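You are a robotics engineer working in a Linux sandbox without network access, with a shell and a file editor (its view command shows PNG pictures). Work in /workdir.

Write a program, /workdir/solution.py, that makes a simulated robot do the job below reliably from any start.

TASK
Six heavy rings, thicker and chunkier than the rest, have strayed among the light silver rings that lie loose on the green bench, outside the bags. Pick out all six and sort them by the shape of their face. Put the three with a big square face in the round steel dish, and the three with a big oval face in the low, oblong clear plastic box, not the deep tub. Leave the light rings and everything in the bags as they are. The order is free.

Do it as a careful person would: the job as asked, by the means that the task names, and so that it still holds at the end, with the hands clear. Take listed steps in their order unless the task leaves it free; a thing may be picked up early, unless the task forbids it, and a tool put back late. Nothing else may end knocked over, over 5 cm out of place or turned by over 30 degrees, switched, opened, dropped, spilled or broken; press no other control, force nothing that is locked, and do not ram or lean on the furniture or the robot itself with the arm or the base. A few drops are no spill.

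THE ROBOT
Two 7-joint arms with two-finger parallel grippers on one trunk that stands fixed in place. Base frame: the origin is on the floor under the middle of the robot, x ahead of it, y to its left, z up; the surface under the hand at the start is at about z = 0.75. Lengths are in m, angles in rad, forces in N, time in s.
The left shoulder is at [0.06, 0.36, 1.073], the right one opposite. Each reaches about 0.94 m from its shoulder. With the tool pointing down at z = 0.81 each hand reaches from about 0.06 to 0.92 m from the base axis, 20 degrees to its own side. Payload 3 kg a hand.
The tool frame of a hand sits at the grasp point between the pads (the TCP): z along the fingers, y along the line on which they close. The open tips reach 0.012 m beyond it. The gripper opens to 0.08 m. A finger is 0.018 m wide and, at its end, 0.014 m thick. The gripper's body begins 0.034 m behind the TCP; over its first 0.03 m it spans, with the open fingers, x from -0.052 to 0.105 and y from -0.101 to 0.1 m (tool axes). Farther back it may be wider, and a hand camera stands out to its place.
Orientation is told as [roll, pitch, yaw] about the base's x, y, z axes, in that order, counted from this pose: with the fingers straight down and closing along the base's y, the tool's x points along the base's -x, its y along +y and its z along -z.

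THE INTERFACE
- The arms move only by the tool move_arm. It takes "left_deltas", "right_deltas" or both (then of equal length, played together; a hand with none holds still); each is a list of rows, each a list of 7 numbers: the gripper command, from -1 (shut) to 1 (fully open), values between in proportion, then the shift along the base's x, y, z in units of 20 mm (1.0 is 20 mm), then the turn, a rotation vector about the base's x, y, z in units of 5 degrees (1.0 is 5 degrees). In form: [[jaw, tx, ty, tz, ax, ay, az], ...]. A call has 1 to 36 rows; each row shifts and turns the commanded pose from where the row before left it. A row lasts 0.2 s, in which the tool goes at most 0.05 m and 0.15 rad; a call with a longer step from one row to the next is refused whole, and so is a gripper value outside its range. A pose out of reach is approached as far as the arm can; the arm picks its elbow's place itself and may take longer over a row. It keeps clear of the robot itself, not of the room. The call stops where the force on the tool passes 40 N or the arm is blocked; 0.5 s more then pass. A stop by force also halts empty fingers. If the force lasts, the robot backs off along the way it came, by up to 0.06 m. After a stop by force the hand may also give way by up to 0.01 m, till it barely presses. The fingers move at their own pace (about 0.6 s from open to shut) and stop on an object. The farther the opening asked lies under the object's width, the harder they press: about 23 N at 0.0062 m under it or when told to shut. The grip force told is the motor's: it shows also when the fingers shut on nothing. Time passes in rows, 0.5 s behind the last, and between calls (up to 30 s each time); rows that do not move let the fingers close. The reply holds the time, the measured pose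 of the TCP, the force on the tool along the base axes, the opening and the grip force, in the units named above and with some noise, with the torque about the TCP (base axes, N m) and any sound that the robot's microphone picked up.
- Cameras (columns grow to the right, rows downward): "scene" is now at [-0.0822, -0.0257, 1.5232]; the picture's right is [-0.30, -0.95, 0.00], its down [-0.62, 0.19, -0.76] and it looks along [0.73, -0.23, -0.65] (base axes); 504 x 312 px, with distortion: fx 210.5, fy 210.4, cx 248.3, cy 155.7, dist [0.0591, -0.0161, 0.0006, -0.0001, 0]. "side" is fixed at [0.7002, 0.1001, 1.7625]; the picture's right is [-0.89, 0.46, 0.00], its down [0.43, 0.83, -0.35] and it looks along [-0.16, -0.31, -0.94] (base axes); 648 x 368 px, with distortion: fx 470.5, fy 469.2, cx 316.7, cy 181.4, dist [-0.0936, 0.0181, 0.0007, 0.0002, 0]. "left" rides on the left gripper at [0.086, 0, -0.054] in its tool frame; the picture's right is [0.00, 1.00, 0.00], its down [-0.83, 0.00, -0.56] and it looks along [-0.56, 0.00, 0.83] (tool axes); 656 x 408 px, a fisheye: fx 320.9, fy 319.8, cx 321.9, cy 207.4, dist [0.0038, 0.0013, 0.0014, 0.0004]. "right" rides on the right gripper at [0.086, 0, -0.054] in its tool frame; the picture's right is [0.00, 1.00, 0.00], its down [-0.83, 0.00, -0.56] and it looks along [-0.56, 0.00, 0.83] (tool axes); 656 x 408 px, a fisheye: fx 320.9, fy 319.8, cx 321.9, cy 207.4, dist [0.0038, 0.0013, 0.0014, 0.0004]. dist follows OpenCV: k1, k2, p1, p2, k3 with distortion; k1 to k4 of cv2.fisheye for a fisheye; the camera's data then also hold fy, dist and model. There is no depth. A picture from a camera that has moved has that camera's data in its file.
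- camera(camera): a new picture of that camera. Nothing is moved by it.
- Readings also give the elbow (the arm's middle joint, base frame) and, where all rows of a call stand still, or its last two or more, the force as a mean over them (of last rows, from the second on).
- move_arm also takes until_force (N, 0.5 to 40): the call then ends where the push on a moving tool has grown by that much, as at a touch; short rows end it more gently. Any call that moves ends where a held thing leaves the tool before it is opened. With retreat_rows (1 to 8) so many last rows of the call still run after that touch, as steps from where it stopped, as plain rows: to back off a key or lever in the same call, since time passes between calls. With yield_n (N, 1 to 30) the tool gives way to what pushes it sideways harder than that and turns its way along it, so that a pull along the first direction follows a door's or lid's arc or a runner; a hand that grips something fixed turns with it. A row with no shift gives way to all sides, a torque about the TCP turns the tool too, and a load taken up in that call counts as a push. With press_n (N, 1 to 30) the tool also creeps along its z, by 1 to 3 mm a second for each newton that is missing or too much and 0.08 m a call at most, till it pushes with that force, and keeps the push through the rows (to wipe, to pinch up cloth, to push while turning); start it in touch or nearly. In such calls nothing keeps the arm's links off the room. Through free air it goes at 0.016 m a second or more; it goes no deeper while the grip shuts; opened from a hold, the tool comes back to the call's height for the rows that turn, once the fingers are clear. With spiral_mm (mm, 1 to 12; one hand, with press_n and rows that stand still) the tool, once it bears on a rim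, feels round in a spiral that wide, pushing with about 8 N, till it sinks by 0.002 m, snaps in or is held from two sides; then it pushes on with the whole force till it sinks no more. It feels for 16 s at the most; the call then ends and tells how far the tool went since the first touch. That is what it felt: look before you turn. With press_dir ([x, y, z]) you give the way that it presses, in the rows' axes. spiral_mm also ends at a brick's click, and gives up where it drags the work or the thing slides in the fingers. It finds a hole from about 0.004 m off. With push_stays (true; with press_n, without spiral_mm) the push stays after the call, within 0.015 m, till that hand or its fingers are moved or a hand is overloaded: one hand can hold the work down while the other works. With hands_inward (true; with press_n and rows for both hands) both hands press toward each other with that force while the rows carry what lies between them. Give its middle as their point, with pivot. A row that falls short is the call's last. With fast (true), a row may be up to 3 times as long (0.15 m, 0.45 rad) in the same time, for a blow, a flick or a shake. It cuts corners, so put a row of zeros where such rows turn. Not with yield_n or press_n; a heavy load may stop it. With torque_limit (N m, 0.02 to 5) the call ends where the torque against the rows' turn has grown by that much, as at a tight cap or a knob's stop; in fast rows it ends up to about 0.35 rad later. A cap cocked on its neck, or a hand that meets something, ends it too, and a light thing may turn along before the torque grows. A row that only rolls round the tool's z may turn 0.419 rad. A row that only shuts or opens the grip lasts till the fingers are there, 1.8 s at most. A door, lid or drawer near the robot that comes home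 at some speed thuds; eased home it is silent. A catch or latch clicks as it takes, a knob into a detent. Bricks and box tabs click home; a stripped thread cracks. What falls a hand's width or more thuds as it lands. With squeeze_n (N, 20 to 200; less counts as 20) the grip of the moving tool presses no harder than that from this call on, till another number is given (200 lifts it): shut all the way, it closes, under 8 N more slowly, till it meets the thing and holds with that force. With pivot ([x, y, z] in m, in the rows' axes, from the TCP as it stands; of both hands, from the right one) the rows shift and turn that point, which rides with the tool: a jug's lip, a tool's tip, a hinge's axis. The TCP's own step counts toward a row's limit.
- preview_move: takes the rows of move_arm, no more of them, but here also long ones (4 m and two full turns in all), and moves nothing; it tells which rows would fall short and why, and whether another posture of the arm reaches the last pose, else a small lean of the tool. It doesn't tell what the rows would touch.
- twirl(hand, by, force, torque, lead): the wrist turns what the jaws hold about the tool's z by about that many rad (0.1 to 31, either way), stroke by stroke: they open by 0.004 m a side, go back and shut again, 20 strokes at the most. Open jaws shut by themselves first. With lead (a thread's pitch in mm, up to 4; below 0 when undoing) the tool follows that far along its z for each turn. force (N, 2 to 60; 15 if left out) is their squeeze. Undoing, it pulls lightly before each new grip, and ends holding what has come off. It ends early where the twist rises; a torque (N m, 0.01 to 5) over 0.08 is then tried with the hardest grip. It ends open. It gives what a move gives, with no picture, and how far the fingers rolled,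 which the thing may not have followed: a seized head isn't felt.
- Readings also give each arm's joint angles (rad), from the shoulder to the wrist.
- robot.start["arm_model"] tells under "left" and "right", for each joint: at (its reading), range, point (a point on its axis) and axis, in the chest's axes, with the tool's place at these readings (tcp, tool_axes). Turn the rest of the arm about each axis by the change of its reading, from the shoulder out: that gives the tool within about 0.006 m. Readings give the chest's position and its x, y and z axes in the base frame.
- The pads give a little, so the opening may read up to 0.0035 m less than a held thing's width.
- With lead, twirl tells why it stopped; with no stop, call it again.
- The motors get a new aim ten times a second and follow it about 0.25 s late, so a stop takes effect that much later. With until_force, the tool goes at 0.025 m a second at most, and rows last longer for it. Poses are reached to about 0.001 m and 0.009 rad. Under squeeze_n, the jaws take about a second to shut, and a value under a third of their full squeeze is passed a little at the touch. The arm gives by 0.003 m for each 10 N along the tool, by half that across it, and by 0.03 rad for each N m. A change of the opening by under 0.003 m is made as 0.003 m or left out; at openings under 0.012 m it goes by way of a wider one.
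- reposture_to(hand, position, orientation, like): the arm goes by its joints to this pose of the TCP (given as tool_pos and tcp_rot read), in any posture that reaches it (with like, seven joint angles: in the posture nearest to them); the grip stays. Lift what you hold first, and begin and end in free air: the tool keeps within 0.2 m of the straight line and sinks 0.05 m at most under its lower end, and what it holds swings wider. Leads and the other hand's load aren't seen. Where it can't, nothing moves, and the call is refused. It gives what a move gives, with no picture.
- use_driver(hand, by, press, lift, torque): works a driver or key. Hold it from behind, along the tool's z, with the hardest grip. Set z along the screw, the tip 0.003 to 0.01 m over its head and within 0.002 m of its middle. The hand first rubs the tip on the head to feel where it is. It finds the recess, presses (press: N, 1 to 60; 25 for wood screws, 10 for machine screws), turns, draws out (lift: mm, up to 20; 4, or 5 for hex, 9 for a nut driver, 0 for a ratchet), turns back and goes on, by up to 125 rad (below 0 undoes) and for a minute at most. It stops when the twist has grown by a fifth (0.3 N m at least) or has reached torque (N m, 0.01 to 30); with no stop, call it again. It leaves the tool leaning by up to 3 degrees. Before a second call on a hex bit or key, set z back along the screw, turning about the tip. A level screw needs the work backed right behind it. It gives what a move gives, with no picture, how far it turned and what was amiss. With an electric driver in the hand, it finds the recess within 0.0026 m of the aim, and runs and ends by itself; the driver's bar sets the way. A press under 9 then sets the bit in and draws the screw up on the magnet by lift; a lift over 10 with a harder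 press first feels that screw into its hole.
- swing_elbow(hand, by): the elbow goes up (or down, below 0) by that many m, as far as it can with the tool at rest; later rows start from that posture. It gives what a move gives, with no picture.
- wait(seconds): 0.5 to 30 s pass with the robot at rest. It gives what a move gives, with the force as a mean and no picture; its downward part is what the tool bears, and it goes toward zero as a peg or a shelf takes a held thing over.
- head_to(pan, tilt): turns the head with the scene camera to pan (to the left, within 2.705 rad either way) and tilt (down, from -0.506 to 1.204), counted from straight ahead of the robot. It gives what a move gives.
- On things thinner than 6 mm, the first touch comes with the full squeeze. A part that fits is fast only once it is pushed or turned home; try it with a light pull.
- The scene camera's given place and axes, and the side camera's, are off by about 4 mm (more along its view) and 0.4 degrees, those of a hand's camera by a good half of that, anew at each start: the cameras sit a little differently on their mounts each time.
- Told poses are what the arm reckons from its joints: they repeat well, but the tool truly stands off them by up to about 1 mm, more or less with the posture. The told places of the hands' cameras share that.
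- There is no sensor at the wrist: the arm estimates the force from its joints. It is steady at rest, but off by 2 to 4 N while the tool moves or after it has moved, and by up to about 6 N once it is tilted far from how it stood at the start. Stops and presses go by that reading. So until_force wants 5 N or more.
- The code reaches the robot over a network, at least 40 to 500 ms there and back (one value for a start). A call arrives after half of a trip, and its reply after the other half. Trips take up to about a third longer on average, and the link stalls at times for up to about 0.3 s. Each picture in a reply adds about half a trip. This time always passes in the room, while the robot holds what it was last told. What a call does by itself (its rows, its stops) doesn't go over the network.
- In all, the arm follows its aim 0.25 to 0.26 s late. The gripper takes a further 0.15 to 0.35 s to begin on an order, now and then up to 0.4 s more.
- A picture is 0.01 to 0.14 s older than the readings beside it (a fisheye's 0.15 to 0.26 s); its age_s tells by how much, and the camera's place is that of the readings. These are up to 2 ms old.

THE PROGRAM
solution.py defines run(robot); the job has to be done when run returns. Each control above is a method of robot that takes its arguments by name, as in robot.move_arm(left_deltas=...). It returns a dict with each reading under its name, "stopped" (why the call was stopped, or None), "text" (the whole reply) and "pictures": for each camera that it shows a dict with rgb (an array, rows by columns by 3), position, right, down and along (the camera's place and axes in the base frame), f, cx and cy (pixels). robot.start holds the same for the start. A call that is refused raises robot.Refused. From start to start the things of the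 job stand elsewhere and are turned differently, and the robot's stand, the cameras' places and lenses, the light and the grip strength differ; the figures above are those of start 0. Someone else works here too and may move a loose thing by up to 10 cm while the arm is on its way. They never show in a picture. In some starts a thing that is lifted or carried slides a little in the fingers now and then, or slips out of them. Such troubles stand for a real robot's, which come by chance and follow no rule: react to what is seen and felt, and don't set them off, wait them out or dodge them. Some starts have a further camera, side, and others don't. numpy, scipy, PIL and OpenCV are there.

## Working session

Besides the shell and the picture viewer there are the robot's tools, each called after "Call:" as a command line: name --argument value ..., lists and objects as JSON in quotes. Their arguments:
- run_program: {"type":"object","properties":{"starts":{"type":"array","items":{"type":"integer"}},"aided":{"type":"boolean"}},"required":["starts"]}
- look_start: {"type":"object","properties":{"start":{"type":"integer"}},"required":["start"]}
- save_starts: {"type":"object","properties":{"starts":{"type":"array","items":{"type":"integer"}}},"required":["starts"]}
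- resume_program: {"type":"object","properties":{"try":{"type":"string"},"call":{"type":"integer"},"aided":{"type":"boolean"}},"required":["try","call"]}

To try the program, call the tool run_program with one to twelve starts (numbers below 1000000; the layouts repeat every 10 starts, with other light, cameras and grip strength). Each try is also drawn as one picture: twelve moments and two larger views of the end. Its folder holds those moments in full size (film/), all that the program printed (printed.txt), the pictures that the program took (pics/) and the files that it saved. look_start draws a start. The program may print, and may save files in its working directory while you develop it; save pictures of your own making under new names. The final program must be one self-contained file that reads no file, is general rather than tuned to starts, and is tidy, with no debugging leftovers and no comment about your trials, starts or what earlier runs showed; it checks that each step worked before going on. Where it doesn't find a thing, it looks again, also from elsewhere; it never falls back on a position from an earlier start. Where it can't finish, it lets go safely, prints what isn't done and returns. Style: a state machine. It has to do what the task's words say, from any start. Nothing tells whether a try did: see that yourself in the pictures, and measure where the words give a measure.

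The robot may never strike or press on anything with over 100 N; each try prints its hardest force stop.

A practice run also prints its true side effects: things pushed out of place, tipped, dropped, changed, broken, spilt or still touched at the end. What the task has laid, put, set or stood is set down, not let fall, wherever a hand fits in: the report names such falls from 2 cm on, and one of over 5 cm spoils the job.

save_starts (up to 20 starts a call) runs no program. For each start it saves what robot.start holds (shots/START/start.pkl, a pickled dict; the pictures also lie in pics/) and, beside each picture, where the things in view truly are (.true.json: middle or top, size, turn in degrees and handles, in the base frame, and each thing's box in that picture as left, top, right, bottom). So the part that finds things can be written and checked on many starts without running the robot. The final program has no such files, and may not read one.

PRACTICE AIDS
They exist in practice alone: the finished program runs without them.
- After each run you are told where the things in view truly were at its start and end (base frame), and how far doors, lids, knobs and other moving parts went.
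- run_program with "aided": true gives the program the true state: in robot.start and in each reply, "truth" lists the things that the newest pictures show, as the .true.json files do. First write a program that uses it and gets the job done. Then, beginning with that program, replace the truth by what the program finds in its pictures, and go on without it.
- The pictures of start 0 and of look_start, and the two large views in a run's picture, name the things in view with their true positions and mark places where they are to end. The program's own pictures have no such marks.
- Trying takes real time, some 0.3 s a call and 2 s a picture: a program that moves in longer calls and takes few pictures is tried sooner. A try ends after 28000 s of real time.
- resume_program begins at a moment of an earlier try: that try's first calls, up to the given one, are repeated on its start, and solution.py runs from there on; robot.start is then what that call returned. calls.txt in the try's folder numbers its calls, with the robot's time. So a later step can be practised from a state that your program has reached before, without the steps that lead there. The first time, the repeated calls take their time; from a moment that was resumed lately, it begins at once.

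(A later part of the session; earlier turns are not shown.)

View /workdir/pics/a.png

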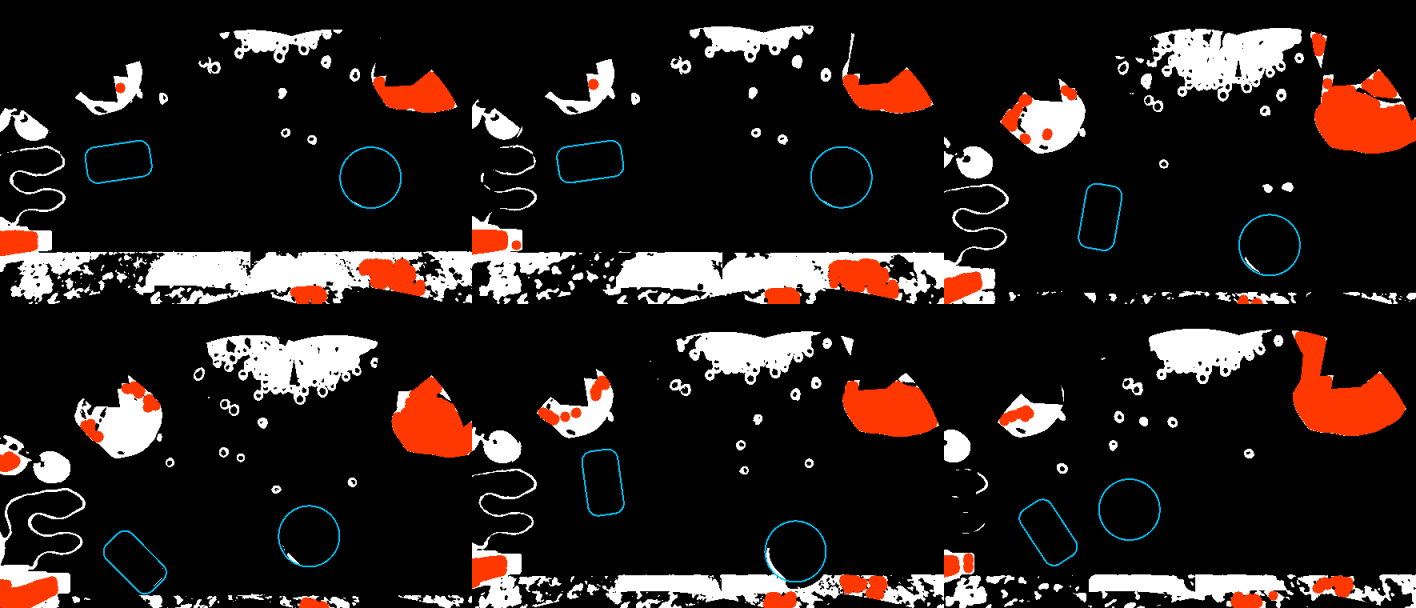

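```bash
cd /workdir && wc -l solution.py && sed -n 1,470p solution.py
```

```text
1164 solution.py
"""Sorts six heavy signet rings by their face: square into the steel dish, oval into the low box.

Everything is found with the hand cameras. The job is a state machine (class Job):

    SURVEY -> CHOOSE -> INSPECT -> IDENTIFY -> GRASP -> CARRY -> PLACE -> VERIFY -> CHOOSE ...

RELAY passes a ring to the other arm, RECOVER follows a move that failed, FINISH clears the hands.
Lengths are in metres and angles in radians, in the base frame unless they are said to be otherwise.
"""
import math
from dataclasses import dataclass
from enum import Enum, auto

import cv2
import numpy as np
from scipy.optimize import least_squares
from scipy.spatial.transform import Rotation

# The bench.
BENCH_Z = 0.75
AREA = ((0.24, 1.0), (-0.72, 0.46))     # x and y range that is searched and mapped
CLEAR_Z = 0.85                          # from this TCP height on, the hand passes over bags and vessels

# A heavy ring lies on its side, tilted, since it is much wider at the face than at the back.
RINGS_PER_SHAPE = 3
RING_RADIUS = 0.012
RING_Z = 0.757
RIM_Z = 0.7618
RIM_TILT = 0.35
FACE_Z = 0.7582
FACE_TILT = 0.18
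FACE_PIXEL = 0.00025
LIKELY, POSSIBLE = 1.0, 0.6             # ranks from which a spot is looked at first, and at all

# The hand, in its tool frame.
FINGERS_DOWN = np.diag([-1.0, 1.0, -1.0])
CAMERA_AT = np.array([0.086, 0.0, -0.055])
CAMERA_AXES = np.array([[0.0, 1.0, 0.0], [-0.8264, 0.0, -0.563], [-0.563, 0.0, 0.8264]])
PAD_MIDDLES = np.array([[0.0, -0.0455, 0.0035], [0.0, 0.0455, 0.0035]])
OPEN, GRASP_OPENING, RELEASE_PLAY, EMPTY_WIDTH = 0.08, 0.038, 0.009, 0.005
WRIST_REACH = 0.703
TOUCH_FORCE = 8

# Places to look from: TCP x, y, z, yaw, and the lean of the fingers along x.
SURVEY_ROUTES = (
    ((0.49, -0.36, 1.07, 0.0, -0.3), (0.49, 0.02, 1.07, 0.0, -0.3), (0.60, 0.03, 0.95, 0.0, -0.05),
     (0.66, -0.17, 0.95, 0.0, -0.12), (0.66, -0.38, 0.95, 0.0, -0.12)),
    ((0.74, -0.40, 0.96, 3.0, 0.35), (0.73, -0.17, 0.96, 3.1, 0.35), (0.63, 0.06, 0.96, 3.2, 0.35),
     (0.47, 0.08, 0.99, 3.2, 0.0), (0.47, -0.16, 0.99, 3.1, 0.0), (0.47, -0.42, 0.99, 2.9, 0.0)),
)


class Trouble(Exception):
    """A move could not be planned or did not arrive."""


class Slipped(Exception):
    """The held ring has left the fingers."""


# ---------------------------------------------------------------------------------------- geometry

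def wrap(angle, period=2 * math.pi):
    return (angle + period / 2) % period - period / 2


def unit(angle):
    return np.stack([np.cos(angle), np.sin(angle)], -1)


def length(vectors):
    return np.linalg.norm(vectors, axis=-1)


def turned(xy, angle):
    cos, sin = np.cos(angle), np.sin(angle)
    return np.stack([xy[..., 0] * cos - xy[..., 1] * sin, xy[..., 0] * sin + xy[..., 1] * cos], -1)


def at_height(xy, z):
    xy = np.asarray(xy, float)
    return np.concatenate([xy, np.broadcast_to(z, xy.shape[:-1])[..., None]], -1)


def combinations(*values):
    """All combinations of the given values, one row each."""
    return np.stack(np.meshgrid(*values, indexing="ij"), -1).reshape(-1, len(values))


def square_grid(half, step):
    ticks = np.arange(-round(half / step), round(half / step) + 1) * step
    return np.stack(np.meshgrid(ticks, ticks, indexing="ij"), -1)


def area_grid(step):
    return np.stack(np.meshgrid(*(np.arange(*span, step) for span in AREA), indexing="ij"), -1)


def disc(radius, step, inner=0.0):
    r = length(square_grid(radius, step))
    return ((r >= inner) & (r <= radius)).astype(np.uint8)


def disc_mean(image, radius, step, inner=0.0):
    kernel = disc(radius, step, inner).astype(np.float32)
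    return cv2.filter2D(image.astype(np.float32), -1, kernel / kernel.sum())


def blur(image, sigma):
    return cv2.GaussianBlur(image, (0, 0), sigma)


def peaks(image, spacing, floor, most):
    """Indices of the highest local maxima of an image."""
    top = (image >= cv2.dilate(image, np.ones((spacing, spacing), np.uint8))) & (image > floor)
    return [tuple(index) for index in np.argwhere(top)[np.argsort(-image[top])[:most]]]


def climb(score, start, step, rounds):
    """Pattern search for a maximum of score, which rates rows of parameters."""
    moves = combinations(*[(0, -1, 1) if size else (0,) for size in step]) * step
    for _ in range(rounds):
        values = score(start + moves)
        best = int(np.argmax(values))
        start = start + moves[best]
        if best == 0:
            moves = moves / 2
    return float(values[best]), start


def tool_axes(yaw, lean):
    """The tool's axes as columns. lean points where the fingertips swing to, its length is the angle."""
    tilt = Rotation.from_rotvec(at_height(np.asarray(lean)[..., ::-1] * (1, -1), 0.0))
    spin = Rotation.from_rotvec(np.multiply.outer(yaw, (0.0, 0.0, 1.0)))
    return (tilt * spin).as_matrix() @ FINGERS_DOWN


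def hand_points(opening):
    """Points on the underside of the hand in the tool frame: (fingers, body with camera)."""
    fingers = [(x, side * (opening / 2 + out), z) for x in (-0.009, 0, 0.009) for side in (-1, 1)
               for out, z in ((0, 0.012), (0.007, 0.012), (0.014, 0.012), (0.02, -0.014), (0.026, -0.022))]
    body = [(x, y, -0.034) for x in (-0.022, 0.022) for y in np.linspace(-0.102, 0.102, 17)]
    body += [(0, -0.102, -0.034), (0, 0.102, -0.034), (-0.052, -0.018, -0.044), (-0.052, 0.018, -0.044)]
    body += [(x, y, z) for x, z in ((0.075, -0.06), (0.095, -0.048), (0.113, -0.07)) for y in (-0.015, 0.015)]
    return np.array(fingers), np.array(body)


@dataclass
class Pose:
    """A pose of the TCP, or many of them."""
    pos: np.ndarray
    yaw: np.ndarray
    lean: np.ndarray

    def __getitem__(self, index):
        return Pose(self.pos[index], self.yaw[index], self.lean[index])

    @property
    def axes(self):
        return tool_axes(self.yaw, self.lean)

    def place(self, points):
        """Where points of the tool frame lie."""
        return self.pos[..., None, :] + points @ np.swapaxes(self.axes, -1, -2)

    def drawn_back(self, z):
        """This pose, drawn back along the fingers until it is at least that high."""
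        along = self.axes[..., 2]
        rise = np.maximum(z - self.pos[..., 2:], 0.0)
        return Pose(self.pos + along / along[..., 2:] * rise, self.yaw, self.lean)


# ---------------------------------------------------------------------------------------- pictures

def fisheye(picture, points):
    """Pixels of points that are given in the camera's own axes."""
    off_axis = length(points[..., :2]) + 1e-9
    angle = np.arctan2(off_axis, points[..., 2])
    bent = angle * np.polyval([*picture["dist"][::-1], 1.0], angle * angle)
    scale = (bent / off_axis)[..., None] * (picture["f"], picture["fy"])
    return points[..., :2] * scale + (picture["cx"], picture["cy"])


def hand_pixels(picture, points, mount_error=0.0):
    return fisheye(picture, (np.asarray(points) - CAMERA_AT) @ CAMERA_AXES.T - mount_error)


def find_mount_error(pictures):
    """How far the camera sits off its told place, from where the open hand's black pads show."""
    brightness = np.max([blur(p["rgb"], 1.0).max(-1) for p in pictures], 0)
    found = []
    for u, v in hand_pixels(pictures[0], PAD_MIDDLES).astype(int):
        window = brightness[v - 55:v + 56, u - 55:u + 56]
        black, usual = np.percentile(window, (10, 50))
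        pad = (window < black + 0.35 * (usual - black)).astype(np.uint8)
        pad = cv2.morphologyEx(pad, cv2.MORPH_OPEN, np.ones((9, 9), np.uint8))
        count, _, stats, middles = cv2.connectedComponentsWithStats(pad)
        if count < 2:
            return np.zeros(3)
        found.append(middles[1 + np.argmax(stats[1:, cv2.CC_STAT_AREA])] + (u - 55, v - 55))
    fit = least_squares(lambda error: (hand_pixels(pictures[0], PAD_MIDDLES, error) - found).ravel(),
                        np.zeros(3), x_scale=1e-3)
    return fit.x if np.abs(fit.fun).max() < 4 and length(fit.x) < 0.015 else np.zeros(3)


def log_colours(picture):
    return np.log(blur(picture["rgb"].astype(np.float32), 0.6) + 12)


def find_bench_tint(pictures):
    """Log of red over green on the bare bench, the greenest thing that fills much of the pictures."""
    colours = np.array([log_colours(p)[20:280:2, 100:550:2] for p in pictures])
    return float(np.percentile(colours[..., 0] - colours[..., 1], 25)) + 0.05


class View:
    """A hand camera's picture, as layers that are read at points in space."""

    def __init__(self, picture, mount_error, bench_tint, opening):
        self.picture = picture
        self.axes = np.array([picture["right"], picture["down"], picture["along"]], float)
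        self.eye = np.array(picture["position"], float) + mount_error @ self.axes
        colours = log_colours(picture)
        self.red, self.green = colours[..., 0].copy(), colours[..., 1].copy()
        self.thing = np.clip((blur(self.red - self.green, 0.8) - bench_tint - 0.14) / 0.2, 0, 1)
        self.seen = self._past_the_hand(opening)

    def _past_the_hand(self, opening):
        middle = np.array([self.picture["cx"], self.picture["cy"]])
        corners = [(0.009, opening / 2 + 0.014, 0.012), (-0.009, opening / 2, 0.012)]
        (outer, tip), (inner, _) = hand_pixels(self.picture, corners) - middle
        v, u = np.indices(self.red.shape) - middle[::-1, None, None]
        below = v - tip + 18
        beside = (np.abs(u) > outer + 16 + below) & (below < 80)
        between = (np.abs(u) < inner - 18) & (below < 95) & (opening > 0.035)
        seen = ((below < 0) | beside | between) & (np.hypot(u, v) < 1.04 * self.picture["f"])
        seen[[0, -1]] = seen[:, [0, -1]] = False
        return seen.astype(np.float32)

    def read(self, points, *layers):
        """The layers' values at an array of points, one array for each layer."""
        pixels = fisheye(self.picture, (points - self.eye) @ self.axes.T).astype(np.float32)
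        pixels = pixels.reshape(-1, *pixels.shape[-2:])
        return [cv2.remap(layer, pixels, None, cv2.INTER_LINEAR, borderMode=cv2.BORDER_REPLICATE)
                .reshape(points.shape[:-1]) for layer in layers]

    def sees(self, xy, vessels):
        """Which places on the bench show well: steeply enough, and behind neither hand nor vessel."""
        points = at_height(xy, RING_Z)
        seen = self.read(points, self.seen)[0] > 0.99
        seen &= length(xy - self.eye[:2]) < 1.35 * (self.eye[2] - RING_Z)
        for vessel in vessels:
            if vessel.pose is not None:
                for z in np.linspace(RING_Z, vessel.rim, 4):
                    on_ray = xy + (self.eye[:2] - xy) * (z - RING_Z) / (self.eye[2] - RING_Z)
                    seen &= vessel.distance(on_ray, z) > 0.005
        return seen


# ------------------------------------------------------------------------------------------- rings

@dataclass
class Ring:
    """A spot that may hold a heavy ring, with what is known about it so far."""
    xy: np.ndarray
    rank: float
    rim: np.ndarray = None      # x, y, radius of its upper rim, and the direction of its face
    across: float = 0.0         # the best direction for the fingers to close along
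    shape: str = None

    def take_rim(self, rim):
        self.rim, self.across = rim, rim[3] + math.pi / 2
        self.xy = rim[:2] + 0.0013 * unit(rim[3])


def rim_points(rims, radius):
    """Points on circles in the planes of the rims."""
    local = radius[..., None, None] * unit(np.linspace(0, 2 * math.pi, 28, endpoint=False))
    xy = rims[..., None, :2] + turned(local * (math.cos(RIM_TILT), 1), rims[..., 3:])
    return at_height(xy, RIM_Z + local[..., 0] * math.sin(RIM_TILT))


def fit_rim(view, xy, span, known=None):
    """Fits the bright, tilted upper rim of a lying heavy ring near xy. Returns (score, rim)."""
    def score(rims):
        on, inside, outside = (view.read(rim_points(rims, rims[:, 2] + step), view.red)[0]
                               for step in (0, -0.0026, 0.0026))
        value = (np.tanh((on - inside) / 1.2) + 0.6 * np.tanh((on - outside) / 1.2)).mean(-1)
        if known is not None:
            value = value - 0.5 * (rims[:, 3] - known[3]) ** 2 - (220 * (rims[:, 2] - known[2])) ** 2
        return value

    steps = np.arange(-span, span + 1e-6, 0.0016 if known is None else 0.001)
    radii, facings = ((0.0085, 0.0098), np.arange(8) * math.pi / 4) if known is None else known[2:]
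    rims = combinations(xy[0] + steps, xy[1] + steps, radii, facings)
    fits = [climb(score, rim, (0.0008, 0.0008, 0.0005, 0.3), 12) for rim in rims[np.argsort(-score(rims))[:3]]]
    return max(fits, key=lambda fit: fit[0])


def bore_and_clutter(view, rim):
    """How much darker than the bench the bore is (a light ring's is not), and how crowded it is around."""
    bore, = view.read(rim_points(rim, rim[2] * np.array([0.2, 0.4, 0.6])), view.green)
    around = rim[:2] + np.array([0.021, 0.025])[:, None, None] * unit(np.linspace(0, 2 * math.pi, 28))
    thing, green = view.read(at_height(around, RING_Z), view.thing, view.green)
    return float(np.median(green[thing <= np.median(thing)]) - bore.mean()), float(thing.mean())


def find_rings(view, vessels):
    """Dark holes with a bright rim and small lone blobs, ranked by how like a heavy ring they look."""
    step = 0.0015
    grid = area_grid(step)
    thing, red, green = view.read(at_height(grid, RIM_Z), view.thing, view.red, view.green)
    seen = view.sees(grid, vessels)
    usable = disc_mean(seen, 0.012, step) > 0.85
    around = disc_mean(thing * seen, 0.027, step, 0.019)
    blob = disc_mean(thing * seen, 0.012, step) - around
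    hole = np.minimum(disc_mean(red, 0.0115, step, 0.007) - disc_mean(red, 0.004, step) - 0.5 * around,
                      disc_mean(green, 0.024, step, 0.016) - disc_mean(green, 0.004, step))
    rings = []
    for index in peaks(hole * usable, 13, 0.25, 12) + peaks(blob * usable, 13, 0.2, 12):
        if all(length(grid[index] - ring.xy) > 0.014 for ring in rings):
            score, rim = fit_rim(view, grid[index], 0.0064)
            bore, _ = bore_and_clutter(view, rim)
            rank = min(score, 0.7) + np.clip(bore, 0, min(0.6, 2 * abs(score))) - 1.3 * around[index]
            rings.append(Ring(rim[:2] if score > 0.4 else grid[index], float(rank)))
    return rings


def find_lump(view, xy):
    """Middle and long direction of a ring-sized thing near xy, seen from straight above, or None."""
    step = 0.0005
    grid = xy + square_grid(0.035, step)
    thing, = view.read(at_height(grid, RIM_Z), view.thing)
    mask = cv2.morphologyEx((thing > 0.4).astype(np.uint8), cv2.MORPH_CLOSE, disc(0.003, step))
    lumps = []
    for contour in cv2.findContours(mask, cv2.RETR_EXTERNAL, cv2.CHAIN_APPROX_NONE)[0]:
        (column, row), sides, angle = cv2.minAreaRect(contour)
        middle = grid[0, 0] + np.array([row, column]) * step
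        if 0.016 < max(sides) * step < 0.032 and min(sides) * step > 0.009 and length(middle - xy) < 0.018:
            lumps.append((middle, (math.pi / 2 if sides[0] > sides[1] else 0.0) - math.radians(angle)))
    return min(lumps, key=lambda lump: length(lump[0] - xy), default=None)


def relief(image):
    return blur(image, 1.6) - blur(image, 6)


def face_pattern(shape, scale):
    """The highlights and grooves of a face, drawn in millimetres about its middle."""
    y, x = np.moveaxis(square_grid(0.0075, FACE_PIXEL) * (-1000, 1000) / scale, -1, 0)

    def spot(side, up, width, height):
        return np.exp(-((np.abs(x) - side) / width) ** 4 - ((y - up) / height) ** 2)

    def oval(width, height):
        return np.exp(-((np.hypot(x / width, (y - 1.1) / height) - 1) * width / 0.6) ** 2)

    if shape == "square":       # straight upper edge, a cross in relief, straight lower edge
        drawing = (spot(0, 5.6, 3.9, 1.0) + spot(2.1, 0.2, 1.3, 1.1) + 0.6 * spot(0, -2.7, 0.8, 0.9)
                   + 0.5 * spot(0, -5.2, 5.5, 1.1))
    else:                       # a boss in an oval groove, with a highlight above and below
        drawing = (spot(0, 4.6, 1.8, 0.8) + 1.2 * spot(0, -6.2, 1.3, 0.9) - 0.3 * oval(5.1, 5.4)
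                   + 0.25 * oval(3.9, 4.0) * (y > 0) + 0.25 * oval(6.2, 6.6) * (y < -1))
    return relief(drawing.astype(np.float32))


def read_face(view, rim):
    """'square' or 'oval' where the ring's face matches one pattern well and clearly better, else None."""
    down, side = np.moveaxis(square_grid(0.012, FACE_PIXEL), -1, 0)
    local = np.stack([rim[2] + 0.003 + down * math.sin(FACE_TILT), side], -1)
    points = at_height(rim[:2] + turned(local, rim[3]), FACE_Z - down * math.cos(FACE_TILT))
    face = relief(view.read(points, view.red)[0])[10:-10, 10:-10]
    (worse, _), (better, shape) = sorted(
        (max(cv2.matchTemplate(face, face_pattern(shape, scale), cv2.TM_CCOEFF_NORMED).max()
             for scale in (0.92, 1.0, 1.08)), shape) for shape in ("square", "oval"))
    return shape if better > 0.56 and better - worse > 0.17 else None


# ------------------------------------------------------------------------------- vessels and bench

class Vessel:
    """The dish or the box: a rounded rectangle at its rim, narrower by taper at its foot."""

    def __init__(self, name, half, corner, taper, rim, floor):
        self.name, self.half, self.corner = name, np.array(half), corner
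        self.taper, self.rim, self.floor = taper, rim, floor
        self.round = half[0] == half[1]
        self.pose = None        # x, y, direction of the long axis
        self.count = 0          # rings seen to lie in it
        rays = unit(np.linspace(0, 2 * math.pi, 72, endpoint=False))[:, None] * np.arange(0.03, 0.1, 1e-4)[:, None]
        self.outline = rays[np.arange(len(rays)), np.abs(self._local_distance(rays)).argmin(1)]
        normals = self.outline - np.clip(self.outline, corner - self.half, self.half - corner)
        self.normals = normals / length(normals)[:, None]

    def _local_distance(self, xy):
        beyond = np.abs(xy) - (self.half - self.corner)
        x, y = beyond[..., 0], beyond[..., 1]
        return np.hypot(np.maximum(x, 0), np.maximum(y, 0)) + np.minimum(np.maximum(x, y), 0) - self.corner

    def distance(self, xy, z):
        """Level distance from the wall at height z; below zero inside."""
        depth = np.clip((self.rim - z) / (self.rim - BENCH_Z), 0, 1)
        return self._local_distance(turned(xy - self.pose[:2], -self.pose[2])) + self.taper * depth

    def _outline_score(self, view, poses):
        """How well the outlines at these poses part something grey from the green bench."""
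        normals = turned(self.normals, poses[:, 2:])
        edge = poses[:, None, :2] + turned(self.outline, poses[:, 2:])
        if not self.round:      # the foot of the clear box shows outside its rim; the dish mirrors the bench
            shrink = (view.eye[2] - self.rim) / (view.eye[2] - BENCH_Z)
            foot = view.eye[:2] + (edge - self.taper * normals - view.eye[:2]) * shrink
            edge = np.where(((foot - edge) * normals).sum(-1, keepdims=True) > 0, foot, edge)
        contrast = 0.0
        for out in (-0.005, -0.002, 0.005, 0.002):
            thing, seen = view.read(at_height(edge + out * normals, self.rim), view.thing, view.seen)
            contrast = contrast - np.sign(out) * thing / 2
        return (contrast * seen).sum(-1) / np.maximum(seen.sum(-1), 48)

    def _guesses(self, view):
        step = 0.003
        grid = area_grid(step)
        thing, seen = view.read(at_height(grid, self.rim - 0.006), view.thing, view.seen)
        angles = [0.0] if self.round else np.arange(18) * math.pi / 18
        responses = []
        for angle in angles:
            distance = self._local_distance(turned(square_grid(0.108, step), -angle))
            parts = (distance < -0.012, np.abs(distance + 0.007) < 0.005, np.abs(distance - 0.009) < 0.005)
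            kernel = sum(weight * part / part.sum() for weight, part in zip((0.4, 0.6, -1.0), parts))
            responses.append(cv2.filter2D((thing - 0.5) * seen, -1, kernel, borderType=cv2.BORDER_CONSTANT))
        best_angle = np.argmax(responses, 0)
        return [np.append(grid[index], angles[best_angle[index]])
                for index in peaks(np.max(responses, 0), 9, 0.35, 6)]

    def _refine(self, view, pose):
        steps = np.arange(-5, 6) * 0.0035
        turns = 0.0 if self.round else np.arange(-2, 3) * 0.07
        poses = combinations(pose[0] + steps, pose[1] + steps, pose[2] + turns)
        start = poses[np.argmax(self._outline_score(view, poses))]
        return climb(lambda rows: self._outline_score(view, rows), start,
                     (0.0017, 0.0017, 0.0 if self.round else 0.035), 8)

    def locate(self, views):
        """Takes the pose from the nearest view that shows it well. Returns whether any did."""
        fits = []
        for view in views:
            tries = [] if self.pose is None else [self._refine(view, self.pose)]
            if not tries or tries[0][0] < 0.8:
                tries += [self._refine(view, guess) for guess in self._guesses(view)]
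            fits += [(score - length(pose[:2] - view.eye[:2]), pose) for score, pose in tries if score > 0.63]
        if fits:
            self.pose = max(fits, key=lambda fit: fit[0])[1]
        return bool(fits)

    def contents(self, view):
        """Places of the rings inside: patches of sharp detail on the smooth floor."""
        step = 0.0005
        local = square_grid(0.075, step)
        xy = self.pose[:2] + turned(local, self.pose[2])
        inside = self._local_distance(local) < -self.taper - 0.002
        green, = view.read(at_height(xy, self.floor + 0.004), view.green)
        if not self.round:      # glare on the plastic is no ring
            green = np.minimum(green, np.median(green[inside]))
        detail = np.clip((np.abs(blur(green, 1.8) - blur(green, 0.9)) - 0.006) / 0.024, 0, 1) * inside
        rings = []
        while len(rings) <= RINGS_PER_SHAPE:
            density = disc_mean(detail, RING_RADIUS, step)
            index = np.unravel_index(density.argmax(), density.shape)
            if density[index] < 0.35:
                break
            rings.append(xy[index])
```

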